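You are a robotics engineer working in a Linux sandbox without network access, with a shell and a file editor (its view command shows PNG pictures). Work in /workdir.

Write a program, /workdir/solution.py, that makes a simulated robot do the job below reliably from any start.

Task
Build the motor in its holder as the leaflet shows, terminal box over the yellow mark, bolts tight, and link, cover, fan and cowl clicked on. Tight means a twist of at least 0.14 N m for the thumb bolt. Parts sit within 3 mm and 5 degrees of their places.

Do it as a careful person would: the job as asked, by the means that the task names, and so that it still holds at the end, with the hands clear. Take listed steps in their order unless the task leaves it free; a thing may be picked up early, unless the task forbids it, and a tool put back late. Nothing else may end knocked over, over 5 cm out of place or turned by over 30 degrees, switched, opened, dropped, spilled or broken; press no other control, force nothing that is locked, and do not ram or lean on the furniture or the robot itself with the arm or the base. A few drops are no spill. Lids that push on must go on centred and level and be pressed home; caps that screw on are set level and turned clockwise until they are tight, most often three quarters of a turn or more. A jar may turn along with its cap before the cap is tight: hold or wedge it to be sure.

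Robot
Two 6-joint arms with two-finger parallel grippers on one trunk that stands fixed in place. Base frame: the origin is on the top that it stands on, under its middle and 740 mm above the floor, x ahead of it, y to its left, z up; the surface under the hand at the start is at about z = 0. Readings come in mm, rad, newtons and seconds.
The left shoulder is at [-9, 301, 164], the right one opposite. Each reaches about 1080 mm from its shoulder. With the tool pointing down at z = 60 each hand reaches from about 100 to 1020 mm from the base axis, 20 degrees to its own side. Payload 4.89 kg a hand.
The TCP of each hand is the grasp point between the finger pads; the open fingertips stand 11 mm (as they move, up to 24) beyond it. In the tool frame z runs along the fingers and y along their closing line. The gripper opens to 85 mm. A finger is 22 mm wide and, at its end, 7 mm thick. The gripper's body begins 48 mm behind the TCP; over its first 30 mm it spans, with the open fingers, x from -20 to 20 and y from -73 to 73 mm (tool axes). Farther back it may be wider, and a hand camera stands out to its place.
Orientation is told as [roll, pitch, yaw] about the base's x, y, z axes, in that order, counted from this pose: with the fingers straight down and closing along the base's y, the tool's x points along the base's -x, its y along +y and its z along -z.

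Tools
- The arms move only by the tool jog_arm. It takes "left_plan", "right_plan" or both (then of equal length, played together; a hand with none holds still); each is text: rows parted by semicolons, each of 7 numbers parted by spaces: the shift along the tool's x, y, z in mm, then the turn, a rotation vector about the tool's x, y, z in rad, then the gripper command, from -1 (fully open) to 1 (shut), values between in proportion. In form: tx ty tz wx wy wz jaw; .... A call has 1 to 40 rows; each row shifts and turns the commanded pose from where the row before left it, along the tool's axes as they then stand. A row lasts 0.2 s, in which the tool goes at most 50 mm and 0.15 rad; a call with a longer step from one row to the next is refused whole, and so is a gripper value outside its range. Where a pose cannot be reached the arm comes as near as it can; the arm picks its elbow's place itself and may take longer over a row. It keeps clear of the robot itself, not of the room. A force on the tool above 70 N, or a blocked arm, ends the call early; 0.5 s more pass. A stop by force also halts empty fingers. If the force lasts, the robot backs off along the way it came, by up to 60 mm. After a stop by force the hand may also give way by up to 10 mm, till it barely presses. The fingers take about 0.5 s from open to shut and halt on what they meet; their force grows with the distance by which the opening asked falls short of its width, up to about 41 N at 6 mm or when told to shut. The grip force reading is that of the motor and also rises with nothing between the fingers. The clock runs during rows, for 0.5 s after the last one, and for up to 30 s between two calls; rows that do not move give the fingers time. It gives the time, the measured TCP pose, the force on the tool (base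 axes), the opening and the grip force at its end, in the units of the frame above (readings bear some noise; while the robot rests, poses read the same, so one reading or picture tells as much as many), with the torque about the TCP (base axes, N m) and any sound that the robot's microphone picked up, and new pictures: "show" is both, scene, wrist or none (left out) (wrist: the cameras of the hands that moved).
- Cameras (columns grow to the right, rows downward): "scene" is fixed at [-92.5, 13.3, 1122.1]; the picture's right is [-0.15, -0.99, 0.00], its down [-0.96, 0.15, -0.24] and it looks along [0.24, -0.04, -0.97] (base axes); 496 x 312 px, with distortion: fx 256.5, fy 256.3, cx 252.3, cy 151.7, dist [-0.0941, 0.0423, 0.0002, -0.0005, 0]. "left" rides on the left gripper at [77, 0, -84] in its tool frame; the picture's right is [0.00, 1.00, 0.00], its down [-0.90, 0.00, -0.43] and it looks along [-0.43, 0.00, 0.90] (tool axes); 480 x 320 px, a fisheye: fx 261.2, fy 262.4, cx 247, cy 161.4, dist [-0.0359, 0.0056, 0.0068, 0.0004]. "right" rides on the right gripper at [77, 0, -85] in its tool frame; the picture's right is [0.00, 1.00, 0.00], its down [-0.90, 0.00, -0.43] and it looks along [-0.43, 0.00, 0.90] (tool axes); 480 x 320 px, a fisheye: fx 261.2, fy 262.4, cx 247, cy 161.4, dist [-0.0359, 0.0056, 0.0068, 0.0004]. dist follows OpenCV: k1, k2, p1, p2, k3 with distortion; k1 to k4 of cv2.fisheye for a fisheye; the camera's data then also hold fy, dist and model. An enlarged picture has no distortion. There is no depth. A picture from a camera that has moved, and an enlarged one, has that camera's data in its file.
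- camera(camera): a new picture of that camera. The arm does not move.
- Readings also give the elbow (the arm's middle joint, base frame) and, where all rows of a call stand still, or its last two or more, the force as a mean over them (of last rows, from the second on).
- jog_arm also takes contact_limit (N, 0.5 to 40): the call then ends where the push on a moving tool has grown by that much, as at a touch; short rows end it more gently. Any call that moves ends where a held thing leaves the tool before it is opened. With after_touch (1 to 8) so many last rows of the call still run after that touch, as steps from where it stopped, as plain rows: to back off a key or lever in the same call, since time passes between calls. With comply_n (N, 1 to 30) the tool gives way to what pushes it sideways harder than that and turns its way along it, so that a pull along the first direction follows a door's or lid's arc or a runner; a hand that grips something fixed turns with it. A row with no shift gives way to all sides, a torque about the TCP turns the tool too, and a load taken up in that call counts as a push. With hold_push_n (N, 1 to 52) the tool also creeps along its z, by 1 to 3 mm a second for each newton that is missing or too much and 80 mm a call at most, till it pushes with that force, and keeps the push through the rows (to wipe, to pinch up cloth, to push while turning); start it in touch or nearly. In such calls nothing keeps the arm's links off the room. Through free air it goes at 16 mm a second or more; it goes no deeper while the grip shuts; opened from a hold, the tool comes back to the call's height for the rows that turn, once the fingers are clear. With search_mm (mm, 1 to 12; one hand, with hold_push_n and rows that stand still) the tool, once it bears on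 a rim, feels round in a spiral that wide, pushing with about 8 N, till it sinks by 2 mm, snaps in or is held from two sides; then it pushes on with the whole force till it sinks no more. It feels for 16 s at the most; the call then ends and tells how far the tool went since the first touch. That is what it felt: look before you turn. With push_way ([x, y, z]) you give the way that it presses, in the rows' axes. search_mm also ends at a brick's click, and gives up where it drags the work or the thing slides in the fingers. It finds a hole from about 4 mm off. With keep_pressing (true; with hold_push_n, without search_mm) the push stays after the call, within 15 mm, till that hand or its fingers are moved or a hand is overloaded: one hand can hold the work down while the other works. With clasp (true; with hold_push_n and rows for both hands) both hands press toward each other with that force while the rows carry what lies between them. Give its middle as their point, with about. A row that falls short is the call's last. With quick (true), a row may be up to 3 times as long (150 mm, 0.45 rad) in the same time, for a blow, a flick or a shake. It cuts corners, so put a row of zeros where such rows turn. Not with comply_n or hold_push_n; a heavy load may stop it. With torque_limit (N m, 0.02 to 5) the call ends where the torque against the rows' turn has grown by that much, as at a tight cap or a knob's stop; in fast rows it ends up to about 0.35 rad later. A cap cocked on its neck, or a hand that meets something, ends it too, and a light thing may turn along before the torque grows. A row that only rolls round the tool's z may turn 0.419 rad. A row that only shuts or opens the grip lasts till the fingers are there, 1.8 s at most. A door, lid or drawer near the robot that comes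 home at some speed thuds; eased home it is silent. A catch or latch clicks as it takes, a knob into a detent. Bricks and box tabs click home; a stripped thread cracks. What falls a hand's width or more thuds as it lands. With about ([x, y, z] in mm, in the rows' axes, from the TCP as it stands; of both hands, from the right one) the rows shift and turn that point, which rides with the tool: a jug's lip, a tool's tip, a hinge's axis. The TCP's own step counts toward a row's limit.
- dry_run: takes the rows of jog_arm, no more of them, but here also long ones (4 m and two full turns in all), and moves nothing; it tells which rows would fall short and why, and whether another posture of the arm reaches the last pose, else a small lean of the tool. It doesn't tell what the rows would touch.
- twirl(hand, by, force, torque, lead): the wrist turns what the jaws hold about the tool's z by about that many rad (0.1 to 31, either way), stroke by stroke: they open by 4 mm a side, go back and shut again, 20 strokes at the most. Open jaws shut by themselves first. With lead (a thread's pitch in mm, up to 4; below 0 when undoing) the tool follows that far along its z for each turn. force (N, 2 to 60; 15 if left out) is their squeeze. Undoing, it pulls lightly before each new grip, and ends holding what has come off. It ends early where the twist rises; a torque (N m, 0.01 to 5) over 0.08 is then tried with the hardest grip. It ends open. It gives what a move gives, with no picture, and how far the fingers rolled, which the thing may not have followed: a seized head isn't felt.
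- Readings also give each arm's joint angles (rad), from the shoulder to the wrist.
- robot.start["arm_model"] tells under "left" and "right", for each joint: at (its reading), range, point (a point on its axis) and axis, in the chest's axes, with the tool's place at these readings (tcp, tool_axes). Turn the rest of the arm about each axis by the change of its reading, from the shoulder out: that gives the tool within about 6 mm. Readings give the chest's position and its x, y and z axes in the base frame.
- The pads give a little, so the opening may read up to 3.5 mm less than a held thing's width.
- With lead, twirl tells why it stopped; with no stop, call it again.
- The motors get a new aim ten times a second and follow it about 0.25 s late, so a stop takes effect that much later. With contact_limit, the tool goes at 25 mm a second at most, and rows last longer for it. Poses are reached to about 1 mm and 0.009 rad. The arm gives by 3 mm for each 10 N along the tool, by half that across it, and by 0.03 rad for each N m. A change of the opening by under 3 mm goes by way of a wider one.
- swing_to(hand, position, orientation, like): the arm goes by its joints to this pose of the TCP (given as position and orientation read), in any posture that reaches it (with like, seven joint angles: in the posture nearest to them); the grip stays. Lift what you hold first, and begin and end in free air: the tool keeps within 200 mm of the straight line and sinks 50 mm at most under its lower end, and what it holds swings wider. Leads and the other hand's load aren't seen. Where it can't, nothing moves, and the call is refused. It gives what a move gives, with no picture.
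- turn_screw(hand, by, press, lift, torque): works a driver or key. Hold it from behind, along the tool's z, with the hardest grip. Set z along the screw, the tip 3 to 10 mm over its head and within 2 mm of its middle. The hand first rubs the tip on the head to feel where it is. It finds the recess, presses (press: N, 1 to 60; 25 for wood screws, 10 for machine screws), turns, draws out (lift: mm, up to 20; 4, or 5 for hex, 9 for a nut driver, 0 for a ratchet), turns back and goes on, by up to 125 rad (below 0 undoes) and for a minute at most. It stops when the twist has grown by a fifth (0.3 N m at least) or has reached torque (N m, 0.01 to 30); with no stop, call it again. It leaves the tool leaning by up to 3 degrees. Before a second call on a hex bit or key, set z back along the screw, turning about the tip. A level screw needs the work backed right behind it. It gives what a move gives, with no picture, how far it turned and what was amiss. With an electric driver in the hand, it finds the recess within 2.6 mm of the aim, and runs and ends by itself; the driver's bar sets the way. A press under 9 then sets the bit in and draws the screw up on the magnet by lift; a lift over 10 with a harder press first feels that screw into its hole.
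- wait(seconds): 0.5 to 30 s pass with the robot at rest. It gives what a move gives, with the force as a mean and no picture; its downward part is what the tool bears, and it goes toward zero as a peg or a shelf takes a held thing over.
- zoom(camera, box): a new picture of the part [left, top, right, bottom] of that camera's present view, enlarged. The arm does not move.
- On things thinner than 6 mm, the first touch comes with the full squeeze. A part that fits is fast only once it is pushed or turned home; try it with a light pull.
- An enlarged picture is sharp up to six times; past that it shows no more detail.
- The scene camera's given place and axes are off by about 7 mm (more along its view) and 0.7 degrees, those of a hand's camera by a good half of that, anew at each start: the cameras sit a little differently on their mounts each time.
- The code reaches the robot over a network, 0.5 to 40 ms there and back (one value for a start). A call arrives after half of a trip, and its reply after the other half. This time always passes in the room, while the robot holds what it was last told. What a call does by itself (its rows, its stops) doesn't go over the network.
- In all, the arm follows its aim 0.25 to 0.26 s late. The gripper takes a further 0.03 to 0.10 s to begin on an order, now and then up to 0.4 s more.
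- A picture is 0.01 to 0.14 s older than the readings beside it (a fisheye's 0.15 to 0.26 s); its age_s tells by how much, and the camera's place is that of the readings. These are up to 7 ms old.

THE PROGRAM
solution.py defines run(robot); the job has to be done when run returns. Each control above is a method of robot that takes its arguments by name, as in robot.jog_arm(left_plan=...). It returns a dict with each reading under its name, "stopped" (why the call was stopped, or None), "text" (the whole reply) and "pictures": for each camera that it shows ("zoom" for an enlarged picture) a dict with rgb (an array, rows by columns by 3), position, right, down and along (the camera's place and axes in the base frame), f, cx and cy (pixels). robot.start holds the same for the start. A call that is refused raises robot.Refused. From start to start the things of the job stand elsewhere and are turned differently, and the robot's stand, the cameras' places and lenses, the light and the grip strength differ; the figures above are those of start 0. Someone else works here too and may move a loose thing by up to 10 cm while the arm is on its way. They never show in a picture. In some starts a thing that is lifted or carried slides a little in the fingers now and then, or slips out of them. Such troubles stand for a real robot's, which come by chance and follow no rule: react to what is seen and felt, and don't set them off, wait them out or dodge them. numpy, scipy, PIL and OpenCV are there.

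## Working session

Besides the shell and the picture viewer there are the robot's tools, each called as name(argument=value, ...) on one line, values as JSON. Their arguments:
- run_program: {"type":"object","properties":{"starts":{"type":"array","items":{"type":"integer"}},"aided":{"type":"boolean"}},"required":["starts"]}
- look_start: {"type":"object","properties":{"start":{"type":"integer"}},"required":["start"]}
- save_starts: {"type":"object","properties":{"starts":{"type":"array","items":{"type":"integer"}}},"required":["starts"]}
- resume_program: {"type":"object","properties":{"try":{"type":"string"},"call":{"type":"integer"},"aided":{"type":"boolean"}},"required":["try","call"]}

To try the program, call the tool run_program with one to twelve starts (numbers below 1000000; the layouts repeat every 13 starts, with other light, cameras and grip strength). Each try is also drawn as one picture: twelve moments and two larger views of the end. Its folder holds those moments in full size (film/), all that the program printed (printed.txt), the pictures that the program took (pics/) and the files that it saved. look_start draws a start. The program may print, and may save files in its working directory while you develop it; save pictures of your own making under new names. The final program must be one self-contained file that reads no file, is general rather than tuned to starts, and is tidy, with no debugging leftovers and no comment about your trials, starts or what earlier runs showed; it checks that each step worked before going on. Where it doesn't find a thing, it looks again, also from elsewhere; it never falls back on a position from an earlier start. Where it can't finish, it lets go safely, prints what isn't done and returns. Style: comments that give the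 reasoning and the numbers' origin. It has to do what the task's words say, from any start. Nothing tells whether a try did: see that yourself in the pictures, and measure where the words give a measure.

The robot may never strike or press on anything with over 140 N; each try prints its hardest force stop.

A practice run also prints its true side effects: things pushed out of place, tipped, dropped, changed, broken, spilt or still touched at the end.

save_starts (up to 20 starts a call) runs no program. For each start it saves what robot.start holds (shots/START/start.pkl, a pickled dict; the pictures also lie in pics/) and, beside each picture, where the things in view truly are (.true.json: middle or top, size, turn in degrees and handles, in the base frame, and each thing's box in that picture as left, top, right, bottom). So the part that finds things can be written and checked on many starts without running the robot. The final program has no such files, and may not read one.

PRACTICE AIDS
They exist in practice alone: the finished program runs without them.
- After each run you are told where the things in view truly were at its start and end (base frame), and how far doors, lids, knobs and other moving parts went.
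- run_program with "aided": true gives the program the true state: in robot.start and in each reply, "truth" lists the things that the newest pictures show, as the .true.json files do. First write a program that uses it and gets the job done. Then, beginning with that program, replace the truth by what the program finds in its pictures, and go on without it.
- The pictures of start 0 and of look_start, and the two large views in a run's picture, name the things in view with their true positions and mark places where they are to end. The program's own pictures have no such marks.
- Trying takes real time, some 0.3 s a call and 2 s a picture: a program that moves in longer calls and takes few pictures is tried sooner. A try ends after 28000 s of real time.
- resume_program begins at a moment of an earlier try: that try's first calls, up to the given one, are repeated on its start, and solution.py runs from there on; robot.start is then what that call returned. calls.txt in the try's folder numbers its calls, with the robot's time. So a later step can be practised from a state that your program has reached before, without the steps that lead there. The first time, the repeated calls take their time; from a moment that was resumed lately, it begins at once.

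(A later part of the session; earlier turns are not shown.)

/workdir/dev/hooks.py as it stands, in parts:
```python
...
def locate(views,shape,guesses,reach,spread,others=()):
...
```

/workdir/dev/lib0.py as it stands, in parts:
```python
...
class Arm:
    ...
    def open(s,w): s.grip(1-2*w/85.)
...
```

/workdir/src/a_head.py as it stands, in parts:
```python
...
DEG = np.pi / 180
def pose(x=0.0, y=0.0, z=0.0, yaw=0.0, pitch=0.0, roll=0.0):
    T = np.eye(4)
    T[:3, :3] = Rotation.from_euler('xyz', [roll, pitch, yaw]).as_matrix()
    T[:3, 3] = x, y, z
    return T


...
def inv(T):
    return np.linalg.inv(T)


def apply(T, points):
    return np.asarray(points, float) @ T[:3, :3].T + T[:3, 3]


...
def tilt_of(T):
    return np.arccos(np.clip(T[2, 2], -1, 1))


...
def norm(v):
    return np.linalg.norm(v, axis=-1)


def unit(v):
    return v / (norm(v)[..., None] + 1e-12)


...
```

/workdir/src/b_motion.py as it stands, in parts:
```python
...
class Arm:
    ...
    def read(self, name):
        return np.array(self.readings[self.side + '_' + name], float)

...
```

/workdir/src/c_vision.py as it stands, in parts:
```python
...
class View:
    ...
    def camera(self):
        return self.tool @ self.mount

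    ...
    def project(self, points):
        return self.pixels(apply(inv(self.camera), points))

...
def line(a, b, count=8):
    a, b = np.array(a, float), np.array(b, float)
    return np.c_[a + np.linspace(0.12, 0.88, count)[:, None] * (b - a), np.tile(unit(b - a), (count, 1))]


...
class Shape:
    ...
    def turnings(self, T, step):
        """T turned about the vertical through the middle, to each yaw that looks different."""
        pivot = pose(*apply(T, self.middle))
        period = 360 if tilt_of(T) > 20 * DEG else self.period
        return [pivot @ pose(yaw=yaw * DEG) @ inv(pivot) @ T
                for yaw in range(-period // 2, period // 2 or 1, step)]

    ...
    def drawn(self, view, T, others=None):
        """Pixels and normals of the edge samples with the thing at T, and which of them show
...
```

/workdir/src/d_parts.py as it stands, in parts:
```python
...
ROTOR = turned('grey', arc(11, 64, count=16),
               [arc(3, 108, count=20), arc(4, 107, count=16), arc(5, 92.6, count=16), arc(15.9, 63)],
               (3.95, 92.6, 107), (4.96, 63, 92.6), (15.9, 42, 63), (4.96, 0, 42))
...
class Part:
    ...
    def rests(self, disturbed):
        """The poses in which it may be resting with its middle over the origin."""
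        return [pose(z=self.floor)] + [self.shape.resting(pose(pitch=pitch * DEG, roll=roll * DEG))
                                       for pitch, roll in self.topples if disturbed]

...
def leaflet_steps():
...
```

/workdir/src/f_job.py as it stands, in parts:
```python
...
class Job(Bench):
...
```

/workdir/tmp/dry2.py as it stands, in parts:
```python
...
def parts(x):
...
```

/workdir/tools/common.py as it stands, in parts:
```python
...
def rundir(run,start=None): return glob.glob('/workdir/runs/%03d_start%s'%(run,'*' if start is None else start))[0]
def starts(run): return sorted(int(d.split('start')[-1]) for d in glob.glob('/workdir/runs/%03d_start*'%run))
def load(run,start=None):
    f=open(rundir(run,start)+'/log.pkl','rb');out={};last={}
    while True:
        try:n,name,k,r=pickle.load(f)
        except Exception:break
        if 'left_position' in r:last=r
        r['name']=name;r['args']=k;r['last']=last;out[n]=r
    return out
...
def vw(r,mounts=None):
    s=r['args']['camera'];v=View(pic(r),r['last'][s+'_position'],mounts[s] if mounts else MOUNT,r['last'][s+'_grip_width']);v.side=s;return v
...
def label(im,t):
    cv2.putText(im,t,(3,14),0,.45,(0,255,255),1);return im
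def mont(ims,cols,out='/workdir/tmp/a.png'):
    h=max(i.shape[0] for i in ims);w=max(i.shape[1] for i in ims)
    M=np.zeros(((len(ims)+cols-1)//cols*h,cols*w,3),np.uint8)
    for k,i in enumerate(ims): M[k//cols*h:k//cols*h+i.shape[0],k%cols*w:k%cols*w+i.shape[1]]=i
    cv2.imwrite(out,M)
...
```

run_program(starts=[27,28,31,32,33,34,36,37], aided=true)

```text
start 27: the program ran to its end; ended at 546 s after 304 calls; force stops 0; side effects: none; picture: runs/029_start27/film.png
truly, at the start (base frame, mm): drive shield middle [9.0, 135.0, 9.0], turned -91.0 degrees; ball bearing middle [221.0, 331.0, 17.0], turned -79.0 degrees; small stator middle [291.0, 198.0, 20.0], turned -80.0 degrees; rotor middle [288.0, -152.0, 58.0], turned -108.0 degrees; spacer sleeve middle [323.0, 350.0, 18.0], turned -79.0 degrees; ball bearing middle [272.0, 340.0, 17.0], turned -79.0 degrees; rear shield middle [29.0, -140.0, 13.0], turned -86.0 degrees; thumb bolt middle [305.0, -99.0, 42.0], turned -108.0 degrees; thumb bolt middle [271.0, -206.0, 42.0], turned -108.0 degrees; delta link middle [159.0, 206.0, 10.0], turned -79.0 degrees; terminal cover middle [74.0, 211.0, 13.0], turned -99.0 degrees; fan middle [99.0, -171.0, 9.0], turned -93.0 degrees; fan cowl middle [183.0, -325.0, 13.0], turned -63.0 degrees; leaflet middle [508.0, 61.0, 133.0], turned -96.0 degrees; safety goggles middle [528.0, -440.0, 37.0], turned -105.0 degrees
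truly, at the end (base frame, mm): drive shield middle [9.0, 135.0, 9.0], turned -91.0 degrees; ball bearing middle [221.0, 331.0, 17.0], turned -79.0 degrees; small stator middle [314.0, 208.0, 39.0], turned 29.0 degrees; rotor middle [310.0, -20.0, 16.0], turned -175.0 degrees; spacer sleeve middle [159.0, -373.0, 5.0], turned -87.0 degrees; ball bearing middle [272.0, 340.0, 17.0], turned -79.0 degrees; rear shield middle [198.0, 113.0, 28.0], turned 154.0 degrees; thumb bolt middle [153.0, -65.0, 7.0], turned -119.0 degrees; thumb bolt middle [145.0, -169.0, 7.0], turned -82.0 degrees; delta link middle [161.0, 239.0, 8.0], turned -16.0 degrees; terminal cover middle [11.0, 260.0, 15.0], turned 10.0 degrees; fan middle [200.0, 239.0, 9.0], turned -95.0 degrees; fan cowl middle [114.0, 147.0, 13.0], turned -73.0 degrees; drilled block middle [288.0, -152.0, 17.0], turned -108.0 degrees
fell sleeve [ 172. -235.] ([159.0, -373.0, 5.0], 0)
fell rear shield [207. 151.] ([198.0, 113.0, 28.0], 90)
fell stator [319. 204.] ([314.0, 208.0, 39.0], 90)
fell second bolt [ 227. -105.] ([153.0, -65.0, 7.0], 84)
The motor is built.
real time 726 cpu 43

start 28: the program ran to its end; ended at 553 s after 305 calls; force stops 0; side effects: motor link on the floor; picture: runs/029_start28/film.png
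truly, at the start (base frame, mm): drive shield middle [5.0, 111.0, 9.0], turned -87.0 degrees; ball bearing middle [280.0, 269.0, 17.0], turned -75.0 degrees; small stator middle [187.0, 140.0, 20.0], turned -55.0 degrees; rotor middle [306.0, -216.0, 58.0], turned -106.0 degrees; spacer sleeve middle [381.0, 295.0, 18.0], turned -75.0 degrees; ball bearing middle [330.0, 282.0, 17.0], turned -75.0 degrees; thumb bolt middle [322.0, -162.0, 42.0], turned -106.0 degrees; thumb bolt middle [290.0, -270.0, 42.0], turned -106.0 degrees; delta link middle [123.0, 303.0, 10.0], turned -51.0 degrees; terminal cover middle [144.0, 248.0, 13.0], turned -73.0 degrees; fan middle [131.0, -174.0, 9.0], turned -76.0 degrees; fan cowl middle [239.0, -375.0, 13.0], turned -94.0 degrees; leaflet middle [514.0, -26.0, 133.0], turned -92.0 degrees; safety goggles middle [528.0, -490.0, 37.0], turned -105.0 degrees; drilled block middle [306.0, -216.0, 17.0], turned -106.0 degrees
truly, at the end (base frame, mm): drive shield middle [5.0, 111.0, 9.0], turned -86.0 degrees; ball bearing middle [280.0, 269.0, 17.0], turned -75.0 degrees; small stator middle [245.0, 75.0, 39.0], turned -3.0 degrees; rotor middle [330.0, 129.0, 16.0], turned -45.0 degrees; spacer sleeve middle [407.0, 7.0, 5.0], turned 148.0 degrees; ball bearing middle [330.0, 282.0, 17.0], turned -75.0 degrees; rear shield middle [1.0, -196.0, 13.0], turned -137.0 degrees; thumb bolt middle [188.0, 132.0, 7.0], turned -153.0 degrees; thumb bolt middle [106.0, 93.0, 7.0], turned -146.0 degrees; terminal cover middle [381.0, -120.0, 15.0], turned -144.0 degrees; fan middle [186.0, -250.0, 9.0], turned -67.0 degrees; fan cowl middle [283.0, -79.0, 13.0], turned -3.0 degrees; bearing plate middle [330.0, 282.0, 9.0], turned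 -75.0 degrees
fell sleeve [321.  29.] ([407.0, 7.0, 5.0], 0)
fell rear shield [  65. -179.] ([1.0, -196.0, 13.0], 180)
fell stator [215. 139.] ([245.0, 75.0, 39.0], 90)
fell second bolt [193. 171.] ([188.0, 132.0, 7.0], 84)
The motor is built.
real time 724 cpu 43

start 31: the program ran to its end; ended at 554 s after 306 calls; force stops 0; side effects: none; picture: runs/029_start31/film.png
truly, at the start (base frame, mm): drive shield middle [115.0, 101.0, 9.0], turned -64.0 degrees; ball bearing middle [249.0, 248.0, 17.0], turned -66.0 degrees; small stator middle [247.0, 118.0, 20.0], turned -85.0 degrees; rotor middle [253.0, -204.0, 58.0], turned -76.0 degrees; spacer sleeve middle [344.0, 290.0, 18.0], turned -66.0 degrees; ball bearing middle [297.0, 269.0, 17.0], turned -66.0 degrees; rear shield middle [36.0, -200.0, 13.0], turned -78.0 degrees; thumb bolt middle [239.0, -150.0, 42.0], turned -76.0 degrees; thumb bolt middle [266.0, -258.0, 42.0], turned -76.0 degrees; delta link middle [18.0, 145.0, 10.0], turned -103.0 degrees; terminal cover middle [115.0, 259.0, 13.0], turned -86.0 degrees; fan middle [156.0, -214.0, 9.0], turned -54.0 degrees; fan cowl middle [175.0, -349.0, 13.0], turned -61.0 degrees; leaflet middle [478.0, -57.0, 133.0], turned -77.0 degrees; safety goggles middle [528.0, -490.0, 37.0], turned -105.0 degrees; drilled block middle [253.0, -204.0, 17.0], turned -76.0 degrees
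truly, at the end (base frame, mm): drive shield middle [115.0, 101.0, 9.0], turned -64.0 degrees; ball bearing middle [250.0, 248.0, 17.0], turned -76.0 degrees; small stator middle [339.0, -90.0, 20.0], turned -42.0 degrees; rotor middle [286.0, -23.0, 16.0], turned 150.0 degrees; spacer sleeve middle [94.0, 291.0, 7.0], turned 34.0 degrees; ball bearing middle [297.0, 269.0, 17.0], turned -66.0 degrees; rear shield middle [52.0, -310.0, 13.0], turned -44.0 degrees; thumb bolt middle [180.0, 109.0, 7.0], turned -127.0 degrees; thumb bolt middle [244.0, 102.0, 7.0], turned -19.0 degrees; delta link middle [-36.0, 164.0, 8.0], turned -22.0 degrees; terminal cover middle [82.0, -143.0, 13.0], turned -85.0 degrees; fan middle [293.0, 65.0, 9.0], turned 71.0 degrees; fan cowl middle [198.0, 283.0, 28.0], turned 25.0 degrees; bearing plate middle [297.0, 269.0, 9.0], turned -66.0 degrees
fell sleeve [122. 194.] ([94.0, 291.0, 7.0], 90)
fell rear shield [ 134. -205.] ([52.0, -310.0, 13.0], 0)
fell stator [ 319. -114.] ([339.0, -90.0, 20.0], 0)
fell second bolt [255. 148.] ([244.0, 102.0, 7.0], 84)
The motor is built.
real time 733 cpu 43

start 32: the program ran to its end; ended at 526 s after 290 calls; force stops 0; side effects: none; picture: runs/029_start32/film.png
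truly, at the start (base frame, mm): drive shield middle [25.0, 166.0, 9.0], turned -109.0 degrees; ball bearing middle [191.0, 340.0, 17.0], turned -87.0 degrees; small stator middle [207.0, 181.0, 20.0], turned -73.0 degrees; rotor middle [347.0, -92.0, 58.0], turned -82.0 degrees; spacer sleeve middle [295.0, 345.0, 18.0], turned -87.0 degrees; ball bearing middle [243.0, 342.0, 17.0], turned -87.0 degrees; rear shield middle [13.0, -171.0, 13.0], turned -104.0 degrees; thumb bolt middle [340.0, -36.0, 42.0], turned -82.0 degrees; thumb bolt middle [355.0, -148.0, 42.0], turned -82.0 degrees; delta link middle [118.0, 203.0, 10.0], turned -104.0 degrees; terminal cover middle [86.0, 292.0, 13.0], turned -81.0 degrees; fan middle [120.0, -172.0, 9.0], turned -127.0 degrees; fan cowl middle [233.0, -317.0, 13.0], turned -89.0 degrees; leaflet middle [504.0, -1.0, 133.0], turned -88.0 degrees; safety goggles middle [528.0, -440.0, 37.0], turned -105.0 degrees; drilled block middle [347.0, -92.0, 17.0], turned -82.0 degrees
truly, at the end (base frame, mm): drive shield middle [25.0, 166.0, 9.0], turned -109.0 degrees; ball bearing middle [192.0, 345.0, 17.0], turned -89.0 degrees; small stator middle [218.0, 220.0, 39.0], turned -117.0 degrees; rotor middle [274.0, -242.0, 16.0], turned -11.0 degrees; spacer sleeve middle [149.0, -251.0, 5.0], turned -148.0 degrees; ball bearing middle [244.0, 345.0, 17.0], turned -89.0 degrees; rear shield middle [-19.0, -343.0, 28.0], turned 58.0 degrees; thumb bolt middle [255.0, 138.0, 7.0], turned -49.0 degrees; thumb bolt middle [-12.0, -169.0, 7.0], turned -92.0 degrees; delta link middle [57.0, -98.0, 8.0], turned -105.0 degrees; terminal cover middle [392.0, 227.0, 15.0], turned -30.0 degrees; fan middle [204.0, -162.0, 9.0],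 turned -122.0 degrees; fan cowl middle [362.0, 131.0, 13.0], turned -22.0 degrees; drilled block middle [347.0, -92.0, 17.0], turned -82.0 degrees
fell rear shield [ 103. -179.] ([-19.0, -343.0, 28.0], 90)
trouble rear shield the right arm has no room to look
fell stator [215. 211.] ([218.0, 220.0, 39.0], 90)
fell second bolt [  88. -195.] ([-12.0, -169.0, 7.0], 84)
The motor is built.
real time 715 cpu 43

start 33: the program ran to its end; ended at 557 s after 303 calls; force stops 0; side effects: none; picture: runs/029_start33/film.png
truly, at the start (base frame, mm): drive shield middle [66.0, 153.0, 9.0], turned -70.0 degrees; ball bearing middle [201.0, 392.0, 17.0], turned -89.0 degrees; small stator middle [218.0, 221.0, 20.0], turned -72.0 degrees; rotor middle [279.0, -54.0, 58.0], turned -127.0 degrees; spacer sleeve middle [305.0, 395.0, 18.0], turned -89.0 degrees; ball bearing middle [253.0, 393.0, 17.0], turned -89.0 degrees; rear shield middle [59.0, -111.0, 13.0], turned -109.0 degrees; thumb bolt middle [313.0, -9.0, 42.0], turned -127.0 degrees; thumb bolt middle [246.0, -99.0, 42.0], turned -127.0 degrees; delta link middle [137.0, 254.0, 10.0], turned -60.0 degrees; fan middle [155.0, -147.0, 9.0], turned -65.0 degrees; fan cowl middle [183.0, -267.0, 13.0], turned -121.0 degrees; leaflet middle [478.0, 138.0, 133.0], turned -94.0 degrees; safety goggles middle [528.0, -390.0, 37.0], turned -105.0 degrees; drilled block middle [279.0, -54.0, 17.0], turned -127.0 degrees; bearing plate middle [253.0, 393.0, 9.0], turned -89.0 degrees
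truly, at the end (base frame, mm): drive shield middle [66.0, 153.0, 9.0], turned -70.0 degrees; ball bearing middle [201.0, 392.0, 17.0], turned -89.0 degrees; small stator middle [312.0, 335.0, 40.0], turned -108.0 degrees; rotor middle [313.0, -217.0, 16.0], turned -37.0 degrees; spacer sleeve middle [305.0, -79.0, 7.0], turned -81.0 degrees; ball bearing middle [253.0, 393.0, 17.0], turned -89.0 degrees; rear shield middle [339.0, -83.0, 13.0], turned -82.0 degrees; thumb bolt middle [147.0, 170.0, 7.0], turned -82.0 degrees; thumb bolt middle [303.0, 105.0, 7.0], turned -176.0 degrees; delta link middle [77.0, -161.0, 8.0], turned -26.0 degrees; terminal cover middle [161.0, -112.0, 13.0], turned -21.0 degrees; fan middle [199.0, -195.0, 9.0], turned -90.0 degrees; fan cowl middle [347.0, 139.0, 13.0], turned 161.0 degrees; drilled block middle [279.0, -54.0, 17.0], turned -127.0 degrees
fell sleeve [ 325. -150.] ([311.0, -97.0, 7.0], 90)
fell rear shield [ 328. -146.] ([339.0, -83.0, 13.0], 180)
fell stator [309. 260.] ([312.0, 335.0, 40.0], 90)
fell second bolt [214. 193.] ([147.0, 170.0, 7.0], 84)
The motor is built.
real time 743 cpu 43

start 34: the program ran to its end; ended at 233 s after 125 calls; force stops 0; side effects: none; picture: runs/029_start34/film.png
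truly, at the start (base frame, mm): drive shield middle [174.0, 227.0, 9.0], turned -109.0 degrees; ball bearing middle [249.0, 363.0, 17.0], turned -91.0 degrees; small stator middle [290.0, 256.0, 20.0], turned -92.0 degrees; rotor middle [284.0, -159.0, 58.0], turned -117.0 degrees; spacer sleeve middle [353.0, 361.0, 18.0], turned -91.0 degrees; ball bearing middle [301.0, 362.0, 17.0], turned -91.0 degrees; rear shield middle [77.0, -121.0, 13.0], turned -99.0 degrees; thumb bolt middle [309.0, -109.0, 42.0], turned -117.0 degrees; thumb bolt middle [259.0, -209.0, 42.0], turned -117.0 degrees; terminal cover middle [18.0, 219.0, 13.0], turned -85.0 degrees; fan middle [174.0, -66.0, 9.0], turned -84.0 degrees; fan cowl middle [33.0, -235.0, 13.0], turned -78.0 degrees; leaflet middle [497.0, 1.0, 133.0], turned -86.0 degrees; safety goggles middle [528.0, -390.0, 37.0], turned -105.0 degrees; bearing plate middle [301.0, 362.0, 9.0], turned -91.0 degrees; drilled block middle [284.0, -159.0, 17.0], turned -117.0 degrees
truly, at the end (base frame, mm): drive shield middle [174.0, 227.0, 9.0], turned -109.0 degrees; ball bearing middle [249.0, 363.0, 17.0], turned -91.0 degrees; small stator middle [290.0, 256.0, 20.0], turned -92.0 degrees; rotor middle [316.0, 63.0, 16.0], turned -48.0 degrees; spacer sleeve middle [353.0, 361.0, 18.0], turned -91.0 degrees; ball bearing middle [301.0, 362.0, 17.0], turned -91.0 degrees; rear shield middle [77.0, -121.0, 13.0], turned -99.0 degrees; thumb bolt middle [309.0, -109.0, 42.0], turned -117.0 degrees; thumb bolt middle [161.0, -147.0, 7.0], turned -119.0 degrees; delta link middle [39.0, 263.0, 10.0], turned -56.0 degrees; terminal cover middle [134.0, 293.0, 12.0], turned -163.0 degrees; fan middle [174.0, -66.0,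 9.0], turned -84.0 degrees; bearing plate middle [301.0, 362.0, 9.0], turned -91.0 degrees
fell rotor [316.  55.] ([316.0, 63.0, 16.0], 90)
fell first bolt [ 185. -163.] ([161.0, -147.0, 7.0], 84)
fell cover [ 93. 142.] ([134.0, 293.0, 12.0], 90)
skip link out of reach
Stopped: out of reach. Not done: drive shield, first bearing, stator, link, cover, rotor, sleeve, second bearing, rear shield, first bolt, second bolt, fan, cowl, tightening the bolts.
real time 343 cpu 32

start 36: the program ran to its end; ended at 512 s after 291 calls; force stops 0; side effects: none; picture: runs/029_start36/film.png
truly, at the start (base frame, mm): drive shield middle [150.0, 128.0, 9.0], turned -66.0 degrees; ball bearing middle [223.0, 299.0, 17.0], turned -81.0 degrees; small stator middle [265.0, 162.0, 20.0], turned -82.0 degrees; rotor middle [281.0, -251.0, 58.0], turned -115.0 degrees; spacer sleeve middle [325.0, 315.0, 18.0], turned -81.0 degrees; ball bearing middle [274.0, 307.0, 17.0], turned -81.0 degrees; rear shield middle [25.0, -142.0, 13.0], turned -122.0 degrees; thumb bolt middle [305.0, -200.0, 42.0], turned -115.0 degrees; thumb bolt middle [257.0, -301.0, 42.0], turned -115.0 degrees; delta link middle [17.0, 166.0, 10.0], turned -84.0 degrees; terminal cover middle [148.0, 220.0, 13.0], turned -105.0 degrees; fan middle [135.0, -173.0, 9.0], turned -67.0 degrees; fan cowl middle [90.0, -287.0, 13.0], turned -88.0 degrees; safety goggles middle [528.0, -490.0, 37.0], turned -105.0 degrees; leaflet middle [508.0, -43.0, 133.0], turned -88.0 degrees; drilled block middle [281.0, -251.0, 17.0], turned -115.0 degrees
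truly, at the end (base frame, mm): drive shield middle [150.0, 128.0, 9.0], turned -66.0 degrees; ball bearing middle [223.0, 299.0, 17.0], turned -81.0 degrees; small stator middle [311.0, 5.0, 20.0], turned -116.0 degrees; rotor middle [397.0, -57.0, 16.0], turned 166.0 degrees; spacer sleeve middle [213.0, -226.0, 7.0], turned 58.0 degrees; ball bearing middle [274.0, 307.0, 17.0], turned -81.0 degrees; rear shield middle [2.0, -214.0, 13.0], turned -122.0 degrees; thumb bolt middle [263.0, 182.0, 7.0], turned -121.0 degrees; thumb bolt middle [252.0, -115.0, 7.0], turned -163.0 degrees; delta link middle [269.0, 149.0, 11.0], turned -74.0 degrees; terminal cover middle [184.0, 75.0, 19.0], turned 120.0 degrees; fan middle [209.0, -162.0, 9.0], turned -50.0 degrees; fan cowl middle [126.0, -197.0, 13.0], turned -88.0 degrees; drilled block middle [281.0, -251.0, 17.0], turned -115.0 degrees
fell sleeve [ 196. -230.] ([213.0, -226.0, 7.0], 90)
skip rear shield it is not where it was seen
fell stator [260.  95.] ([311.0, 5.0, 20.0], 0)
fell second bolt [310. 150.] ([263.0, 182.0, 7.0], 84)
The motor is built.
real time 677 cpu 41

start 37: the program ran to its end; ended at 529 s after 297 calls; force stops 0; side effects: motor cowl on the floor; picture: runs/029_start37/film.png
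truly, at the start (base frame, mm): drive shield middle [258.0, -54.0, 9.0], turned 126.0 degrees; ball bearing middle [87.0, -173.0, 17.0], turned 95.0 degrees; small stator middle [114.0, -50.0, 20.0], turned 99.0 degrees; rotor middle [4.0, 207.0, 58.0], turned 83.0 degrees; ball bearing middle [35.0, -178.0, 17.0], turned 95.0 degrees; rear shield middle [286.0, 276.0, 13.0], turned 73.0 degrees; thumb bolt middle [-3.0, 151.0, 42.0], turned 83.0 degrees; thumb bolt middle [11.0, 262.0, 42.0], turned 83.0 degrees; delta link middle [216.0, -212.0, 10.0], turned 104.0 degrees; terminal cover middle [209.0, -164.0, 13.0], turned 93.0 degrees; fan middle [160.0, 277.0, 9.0], turned 120.0 degrees; fan cowl middle [228.0, 441.0, 13.0], turned 111.0 degrees
truly, at the end (base frame, mm): drive shield middle [258.0, -54.0, 9.0], turned 126.0 degrees; ball bearing middle [87.0, -173.0, 17.0], turned 95.0 degrees; small stator middle [227.0, 250.0, 39.0], turned 67.0 degrees; rotor middle [323.0, -183.0, 16.0], turned 147.0 degrees; spacer sleeve middle [246.0, -362.0, 7.0], turned -109.0 degrees; ball bearing middle [35.0, -178.0, 17.0], turned 95.0 degrees; rear shield middle [228.0, 338.0, 13.0], turned 111.0 degrees; thumb bolt middle [337.0, 120.0, 7.0], turned 23.0 degrees; thumb bolt middle [268.0, 190.0, 7.0], turned -142.0 degrees; delta link middle [153.0, -225.0, 10.0], turned -72.0 degrees; terminal cover middle [133.0, -142.0, 13.0], turned -168.0 degrees; fan middle [231.0, 101.0, 9.0], turned 116.0 degrees; fan cowl middle [535.0, -575.0, -727.0], turned 83.0 degrees
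fell sleeve [ 291. -259.] ([246.0, -362.0, 7.0], 90)
fell rear shield [319. 253.] ([228.0, 338.0, 13.0], 0)
fell stator [318. 228.] ([173.0, 241.0, 39.0], 90)
fell second bolt [290. 209.] ([268.0, 190.0, 7.0], 84)
The motor is built.
real time 731 cpu 41
```

```bash
cd /workdir; grep -A14 'CHOOSE link' runs/029_start34/out.txt | cut -c1-330; grep -B9 -A4 'cowl: out of' runs/027_start23/out.txt | cut -c1-330; python - <<'E'
exec(open('/workdir/tools/common.py').read())
for run,s in (29,34),(27,23):
    L=load(run,s)
    for n,r in L.items():
        if 'out of reach' in r['text']: print(n,[l for l in r['text'].split('\n') if 'reach' in l], r['stopped'],r['args'])
E
```

```text
  CHOOSE link right 180  lean 0 drop 0.0 cost 3 0 cpu 0.1
   #112 218s jog_a r [36.6, 268.4, 72.6] [0.0, 0.0, 1.747] F [0.4, -0.4, -0.6] T [0.0, 0.0, 0.02] w 27.9 0.0  
   #113 zoom {'camera': 'right', 'box': [203, 117, 303, 217]}
  FIT #113 sight_loose LINK share 0.59 mid [ 35.9 266.9  10. ] tilt 0.0 yaw 101 d [-0.3 -0.6 -0. ] cpu 0.9
   #114 223s jog_a r [36.5, 268.6, 52.4] [0.0, -0.004, -1.034] F [0.9, -0.4, -0.2] T [0.02, 0.03, -0.03] w 27.9 0.0  right hand out of reach, approached as far as the arm can: row 21 (row 21: the arm would meet the other arm; short by 1.0 mm and 0.087 rad)
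   #115 224s jog_a r [36.5, 268.6, 52.5] [0.002, -0.004, -1.031] F [-0.3, -0.6, -0.3] T [-0.04, 0.02, 0.0] w 27.9 0.1  right hand out of reach, approached as far as the arm can: row 1 (row 1: the arm would meet the other arm; short by 0.0 mm and 0.122 rad)
   #116 225s jog_a r [36.5, 268.6, 52.5] [0.002, -0.004, -1.031] F [-0.3, 0.4, 0.0] T [-0.01, -0.03, 0.0] w 27.9 0.1  right hand out of reach, approached as far as the arm can: row 1 (row 1: the arm would meet the other arm; short by 1.0 mm and 0.122 rad)
   #117 226s jog_a r [36.5, 268.6, 52.5] [0.002, -0.004, -1.031] F [0.6, -0.7, -0.4] T [0.03, 0.03, -0.05] w 27.9 0.1  right hand out of reach, approached as far as the arm can: row 1 (row 1: the arm would meet the other arm; short by 1.0 mm and 0.122 rad)
   #118 226s jog_a r [36.5, 268.6, 52.4] [0.002, -0.004, -1.031] F [-0.2, -0.4, 1.0] T [0.03, -0.03, 0.0] w 27.9 0.1  right hand out of reach, approached as far as the arm can: row 1 (row 1: the arm would meet the other arm; short by 1.0 mm and 0.122 rad)
   #119 228s jog_a r [36.1, 268.0, 32.7] [0.0, -0.004, -1.031] F [-0.1, 1.1, 0.2] T [0.01, 0.02, -0.01] w 27.9 0.0 {'contact_limit': 6} 
   #120 229s jog_a r [36.2, 268.0, 32.8] [0.002, -0.004, -1.031] F [0.04, -0.04, 0.0] T [-0.02, 0.01, 0.0] w 16.0 40.1  
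   #121 zoom {'camera': 'right', 'box': [201, 155, 303, 257]}
   #122 231s jog_a r [36.0, 267.6, 62.7] [0.002, -0.004, -1.031] F [-0.4, 0.6, -0.3] T [-0.01, -0.03, 0.03] w 16.0 39.7  right hand out of reach, approached as far as the arm can: row 4 (row 4: the arm would meet the other arm; short by 10.0 mm and 0.0 rad)
skip link out of reach
   #123 232s jog_a r [36.0, 267.6, 62.6] [0.002, -0.004, -1.031] F [-0.01, 0.13, -0.26] T [0.02, 0.0, -0.03] w 49.5 0.0  
   #366 dry_run every row is in reach
  CHOOSE cowl left 240  lean 0 drop 0.0 cost 55 7 cpu 0.4
   #367 599s jog_a l [91.8, -285.8, 72.4] [0.002, -0.002, -2.096] F [-0.4, -0.2, 0.4] T [0.01, -0.02, -0.01] w 68.5 0.1  
   #368 zoom {'camera': 'left', 'box': [180, 108, 318, 246]}
  FIT #368 sight_loose COWL share 0.72 mid [  90.6 -287.1   12.5] tilt 0.0 yaw 0 d [-0.7 -2.1 -0. ] cpu 0.1
   #369 599s jog_a l [91.2, -285.8, 67.0] [0.002, -0.002, -2.096] F [0.4, 0.4, 0.5] T [0.0, -0.03, 0.0] w 68.5 0.1  left hand out of reach, approached as far as the arm can: row 1 (row 1: the arm would meet the other arm; short by 3.0 mm and 0.0 rad)
   #370 601s jog_a l [91.2, -285.8, 67.0] [0.002, -0.002, -2.096] F [-0.06, 0.07, 0.31] T [0.0, 0.04, 0.02] w 66.6 0.0  
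   #371 602s jog_a l [91.1, -285.5, 96.9] [0.002, -0.002, -2.096] F [-0.1, 0.2, 0.3] T [0.01, -0.01, -0.02] w 66.6 0.0  
   #372 603s jog_a l [91.1, -285.5, 96.8] [0.002, -0.002, -2.096] F [-0.02, 0.13, -0.34] T [0.03, 0.0, 0.0] w 85.2 0.0  
cowl: out of reach
   #373 606s jog_a l [119.0, -240.0, 130.4] [0.005, -0.004, 2.616] F [-0.9, -0.5, 0.1] T [-0.01, 0.03, 0.0] w 85.2 0.0  
   #374 zoom {'camera': 'left', 'box': [227, 60, 395, 228]}
   #375 611s jog_a l [23.6, -294.8, 210.0] [-0.005, 0.0, -2.093] F [0.6, -0.7, -0.5] T [0.0, 0.0, -0.01] w 85.2 0.0  
   #376 zoom {'camera': 'left', 'box': [232, 18, 365, 151]}
114 ['right hand out of reach, approached as far as the arm can: row 21 (row 21: the arm would meet the other arm; short by 1.0 mm and 0.087 rad)'] None {'right_plan': '0.02538 0.01831 0.95217 -0.00000 0.00000 0.13609 0.34118;0.02763 0.01469 0.95217 -0.00000 0.00000 0.13609 0.34118;0.02937 0.01081 0.95217 -0.00000 0.00000 0.13609 0.34118;0.03056 0.00673 0.95217 -0.00000 0.00000 0.13609 0.34118;0.03119 0.00252 0.95217 -0.00000 0.00000 0.13609 0.34118;0.03125 -0.00174 0.95217 -0.00000 0.00000 0.13609 0.34118;0.03072 -0.00596 0.95217 -0.00000 0.00000 0.13609 0.34118;0.02963 -0.01007 0.95217 -0.00000 0.00000 0.13609 0.34118;0.02799 -0.01400 0.95217 -0.00000 0.00000 0.13609 0.34118;0.02583 -0.01767 0.95217 -0.00000 0.00000 0.13609 0.34118;0.02319 -0.02101 0.95217 -0.00000 0.00000 0.13609 0.34118;0.02013 -0.02396 0.95217 -0.00000 0.00000 0.13609 0.34118;0.01669 -0.02647 0.95217 -0.00000 0.00000 0.13609 0.34118;0.01294 -0.02849 0.95217 -0.00000 0.00000 0.13609 0.34118;0.00896 -0.02998 0.95217 -0.00000 0.00000 0.13609 0.34118;0.00481 -0.03092 0.95217 -0.00000 0.00000 0.13609 0.34118;0.00057 -0.03129 0.95217 -0.00000 0.00000 0.13609 0.34118;-0.00368 -0.03108 0.95217 -0.00000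 0.00000 0.13609 0.34118;-0.00786 -0.03029 0.95217 -0.00000 0.00000 0.13609 0.34118;-0.01190 -0.02894 0.95217 -0.00000 0.00000 0.13609 0.34118;-0.01572 -0.02706 0.95217 -0.00000 0.00000 0.13609 0.34118;-0.01924 -0.02468 0.95217 -0.00000 0.00000 0.13609 0.34118;-0.02241 -0.02184 0.95217 -0.00000 -0.00000 0.13609 0.34118;0.00000 0.00000 0.00000 0.00000 0.00000 0.00000 0.34118'}
115 ['right hand out of reach, approached as far as the arm can: row 1 (row 1: the arm would meet the other arm; short by 0.0 mm and 0.122 rad)'] None {'right_plan': '-0.47379 -0.43495 -0.19374 0.00033 0.00139 0.12278 0.34118;-0.52323 -0.37373 -0.19429 0.00016 0.00140 0.12279 0.34118;-0.00000 -0.00000 2.00000 -0.00000 0.00000 0.00000 0.34118;0.00000 0.00000 0.00000 0.00000 0.00000 0.00000 0.34118'}
116 ['right hand out of reach, approached as far as the arm can: row 1 (row 1: the arm would meet the other arm; short by 1.0 mm and 0.122 rad)'] None {'right_plan': '-0.47276 -0.43573 -0.15939 0.00103 0.00122 0.12384 0.34118;-0.52278 -0.37417 -0.15958 0.00086 0.00131 0.12384 0.34118;-0.00000 -0.00000 2.00000 -0.00000 0.00000 0.00000 0.34118;0.00000 0.00000 0.00000 0.00000 0.00000 0.00000 0.34118'}
117 ['right hand out of reach, approached as far as the arm can: row 1 (row 1: the arm would meet the other arm; short by 1.0 mm and 0.122 rad)'] None {'right_plan': '-0.47276 -0.43573 -0.15939 0.00103 0.00122 0.12384 0.34118;-0.52278 -0.37417 -0.15958 0.00086 0.00131 0.12384 0.34118;-0.00000 -0.00000 2.00000 -0.00000 0.00000 0.00000 0.34118;0.00000 0.00000 0.00000 0.00000 0.00000 0.00000 0.34118'}
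118 ['right hand out of reach, approached as far as the arm can: row 1 (row 1: the arm would meet the other arm; short by 1.0 mm and 0.122 rad)'] None {'right_plan': '-0.47276 -0.43573 -0.15939 0.00103 0.00122 0.12384 0.34118;-0.52278 -0.37417 -0.15958 0.00086 0.00131 0.12384 0.34118;-0.00000 -0.00000 2.00000 -0.00000 0.00000 0.00000 0.34118;0.00000 0.00000 0.00000 0.00000 0.00000 0.00000 0.34118'}
122 ['right hand out of reach, approached as far as the arm can: row 4 (row 4: the arm would meet the other arm; short by 10.0 mm and 0.0 rad)'] None {'right_plan': '-0.04000 0.02000 -9.99990 0.00000 0.00000 -0.00000 1.00000;-0.04000 0.02000 -9.99990 -0.00000 -0.00000 -0.00000 1.00000;-0.04000 0.02000 -9.99990 -0.00000 -0.00000 -0.00000 1.00000;-0.04000 0.02000 -9.99990 0.00000 -0.00000 -0.00000 1.00000;0.00000 -0.00000 0.00000 -0.00000 0.00000 -0.00000 1.00000'}
124 ['right hand out of reach, approached as far as the arm can: row 1 (row 1: the arm would meet the other arm; short by 15.0 mm and 0.0 rad)'] None {'right_plan': '-0.06000 0.03000 -14.99985 -0.00000 -0.00000 0.00000 -0.17647;-0.06000 0.03000 -14.99985 -0.00000 -0.00000 0.00000 -0.17647;0.00000 0.00000 0.00000 -0.00000 -0.00000 0.00000 -0.17647'}
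125 ['right hand out of reach, approached as far as the arm can: row 1 (row 1: the arm would meet the other arm; short by 40.0 mm and 0.0 rad)'] None {'right_plan': '-0.15827 0.07913 -39.56627 -0.00000 -0.00000 0.00000 -0.17647;-0.15827 0.07913 -39.56627 -0.00000 -0.00000 0.00000 -0.17647;-0.15827 0.07913 -39.56627 -0.00000 -0.00000 0.00000 -0.17647;-0.15827 0.07913 -39.56627 -0.00000 -0.00000 0.00000 -0.17647;-0.15827 0.07913 -39.56627 -0.00000 -0.00000 0.00000 -0.17647;-0.15827 0.07913 -39.56627 -0.00000 -0.00000 0.00000 -0.17647'}
369 ['left hand out of reach, approached as far as the arm can: row 1 (row 1: the arm would meet the other arm; short by 3.0 mm and 0.0 rad)'] None {'left_plan': '-1.09744 0.23168 8.50000 -0.00000 0.00000 0.00000 -0.60000;-1.09744 0.23168 8.50000 -0.00000 0.00000 0.00000 -0.60000;0.00000 -0.00000 0.00000 -0.00000 -0.00000 0.00000 -0.60000'}
```

```bash
cd /workdir && export OMP_NUM_THREADS=1 OPENBLAS_NUM_THREADS=1 && cat > tools/scat.py <<'E'
exec(open('/workdir/tools/common.py').read())
def records(kind,parts=None,run=29):
    for s in starts(run):
        L=load(run,s);fallen=[]
        for d in pickle.load(open(rundir(run,s)+'/scatter.pkl','rb')):
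            if d['kind']=='inspect': fallen.append(d['part'])
            if d['kind']!=kind or parts and d['part'] not in parts: continue
            J=Job.__new__(Job);J.parts=leaflet_steps();J.holder=d['holder'];J.leaflet=d['leaflet'];J.racks={globals()[k]:T for k,T in d['racks'].items()};J.disturbed=set()
            for k,(p,T) in enumerate(zip(J.parts,d['places'])): p.place=None if k in fallen else T;p.host=None
            d['start']=s;d['fallen']=list(fallen)
            yield J,d,[vw(L[n],d['mounts']) if kind=='inspect' else (vw(L[n[0]],d['mounts']),n[1]) for n in d['ns']]
def crop(v,at,r,size=300,items=()):
    c=v.project(at);R=norm(v.project(at+v.camera[:3,0]*r)-c);k=size/2/R
    im=cv2.warpAffine((255*(v.picture['rgb'][...,::-1]/255.)**0.8*1.2).clip(0,255).astype(np.uint8),np.float32([[k,0,size/2-c[0]*k],[0,k,size/2-c[1]*k]]),(size,size),flags=cv2.INTER_CUBIC)
    for sh,T in items:
        uv,n,s=sh.drawn(v,T,())
        for u in uv[s]: cv2.circle(im,tuple(np.round(((u-c)*k+size/2)*16).astype(int)),10,(255,0,255),-1,cv2.LINE_AA,4)
    return im
E
cat > tmp/cv.py <<'E'
exec(open('/workdir/tools/scat.py').read())
ims=[]
def side(v,T,z0,z1,r,sc=6):
    eye=apply(inv(T),v.camera[:3,3]);u=unit(np.array([-eye[1],eye[0],0]))
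    zz,rr=np.meshgrid(np.arange(z0,z1,1/sc),np.arange(-r,r,1/sc))
    P=apply(T,rr[...,None]*u+zz[...,None]*[0,0,1]);im=cv2.remap((255*(v.picture['rgb'][...,::-1]/255.)**0.8*1.2).clip(0,255).astype(np.uint8),np.float32(v.project(P)),None,cv2.INTER_CUBIC)
    for z in range(0,z1,10): cv2.line(im,(int((z-z0)*sc),0),(int((z-z0)*sc),12),(0,0,255),1);cv2.putText(im,str(z),(int((z-z0)*sc)-8,26),0,.4,(0,0,255),1)
    return im
for J,d,vs in records('inspect',[5]):
    c=np.array(d['truth']['centre']);T=pose(*c[:2])@J.parts[5].rests(True)[-1]
    T,sh=locate(vs,ROTOR,ROTOR.turnings(T,4),3,[3,3,3,.1,.1,.1]);print(d['start'],round(sh,2),apply(T,ROTOR.middle)-c,tilt_of(T)/DEG)
    v=min(vs,key=lambda v:abs(apply(inv(T),v.camera[:3,3])[2]-45));ims.append(side(v,T,-6,116,22))
mont(ims[:6],2)
E
python tmp/cv.py
```

```text
27 0.76 [ 0.31 -0.27 -1.04] 90.07373732812913
28 0.65 [ 0.49  0.48 -0.32] 90.11367074607638
31 0.65 [ 0.44 -0.06 -1.96] 89.72071783571917
32 0.61 [ 0.09 -0.01 -1.4 ] 90.28485519152184
33 0.64 [-0.44  0.56 -1.81] 90.1543548976351
34 0.48 [-0.76 -0.45 -4.07] 90.14812734196859
36 0.6 [-0.37 -0.47 -0.12] 89.77445705746622
37 0.6 [-0.79  0.25 -2.4 ] 90.0581813544239
```

View /workdir/tmp/a.png

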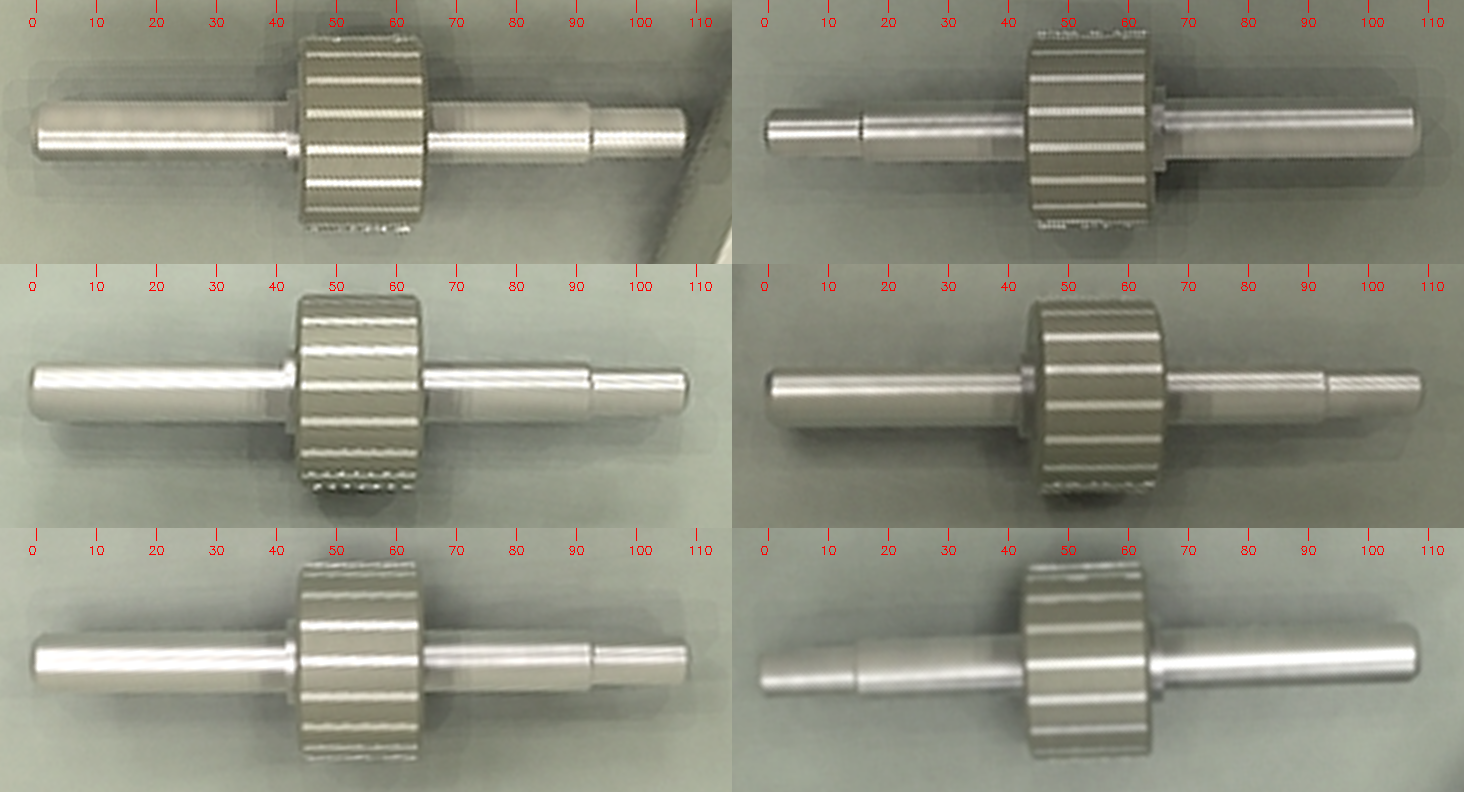

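```bash
cd /workdir && export OMP_NUM_THREADS=1 OPENBLAS_NUM_THREADS=1 && cat > tmp/cv.py <<'E'
exec(open('/workdir/tools/scat.py').read())
ims=[];T=collections.defaultdict(list)
for J,d,vs in records('inspect'):
    p=J.parts[d['part']];t=d['truth'];T[p.name].append(t and (t['tilt'],int(t['centre'][2])))
    if t and (d['part']==3 and d['start'] in(27,32,33,36,37)): ims+=[label(crop(v,np.array(t['centre']),20,250),'%d %s'%(d['start'],t['tilt'])) for v in vs]
    if t and (d['part'] in(2,8) and d['start']==27): ims+=[label(crop(v,np.array(t['centre']),60,250),'%d %s'%(d['start'],t['tilt'])) for v in vs[:2]]
for k,v in T.items():print(k,v)
mont(ims,6)
E
python tmp/cv.py
```

```text
rotor [(90, 16), (90, 16), (90, 16), (90, 16), (90, 16), (90, 16), (90, 16), (90, 16)]
first bolt [(84, 7), (84, 7), (84, 7), (84, 7), (84, 7), (84, 7), (84, 7), (84, 7)]
cover [(90, 15), (90, 15), (0, 13), (90, 15), (0, 13), (90, 12), (146, 19), (180, 13)]
link [(90, 8), (0, -730), (90, 8), (90, 8), (90, 8), (90, 11), (0, 10)]
fan [(0, 9), (0, 9), (0, 9), (0, 9), (0, 9), (0, 9), (0, 9)]
cowl [(0, 13), (180, 13), (90, 28), (180, 13), (180, 13), (0, 13), (180, -727)]
sleeve [(0, 5), (0, 5), (90, 7), (0, 5), (90, 7), (90, 7), (90, 7)]
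rear shield [(90, 28), (180, 13), (0, 13), (180, 13), (0, 13)]
stator [(90, 39), (90, 39), (0, 20), (90, 39), (90, 40), (0, 20), (90, 39)]
second bolt [(84, 7), (84, 7), (84, 7), (84, 7), (84, 7), (84, 7), (84, 7)]
```

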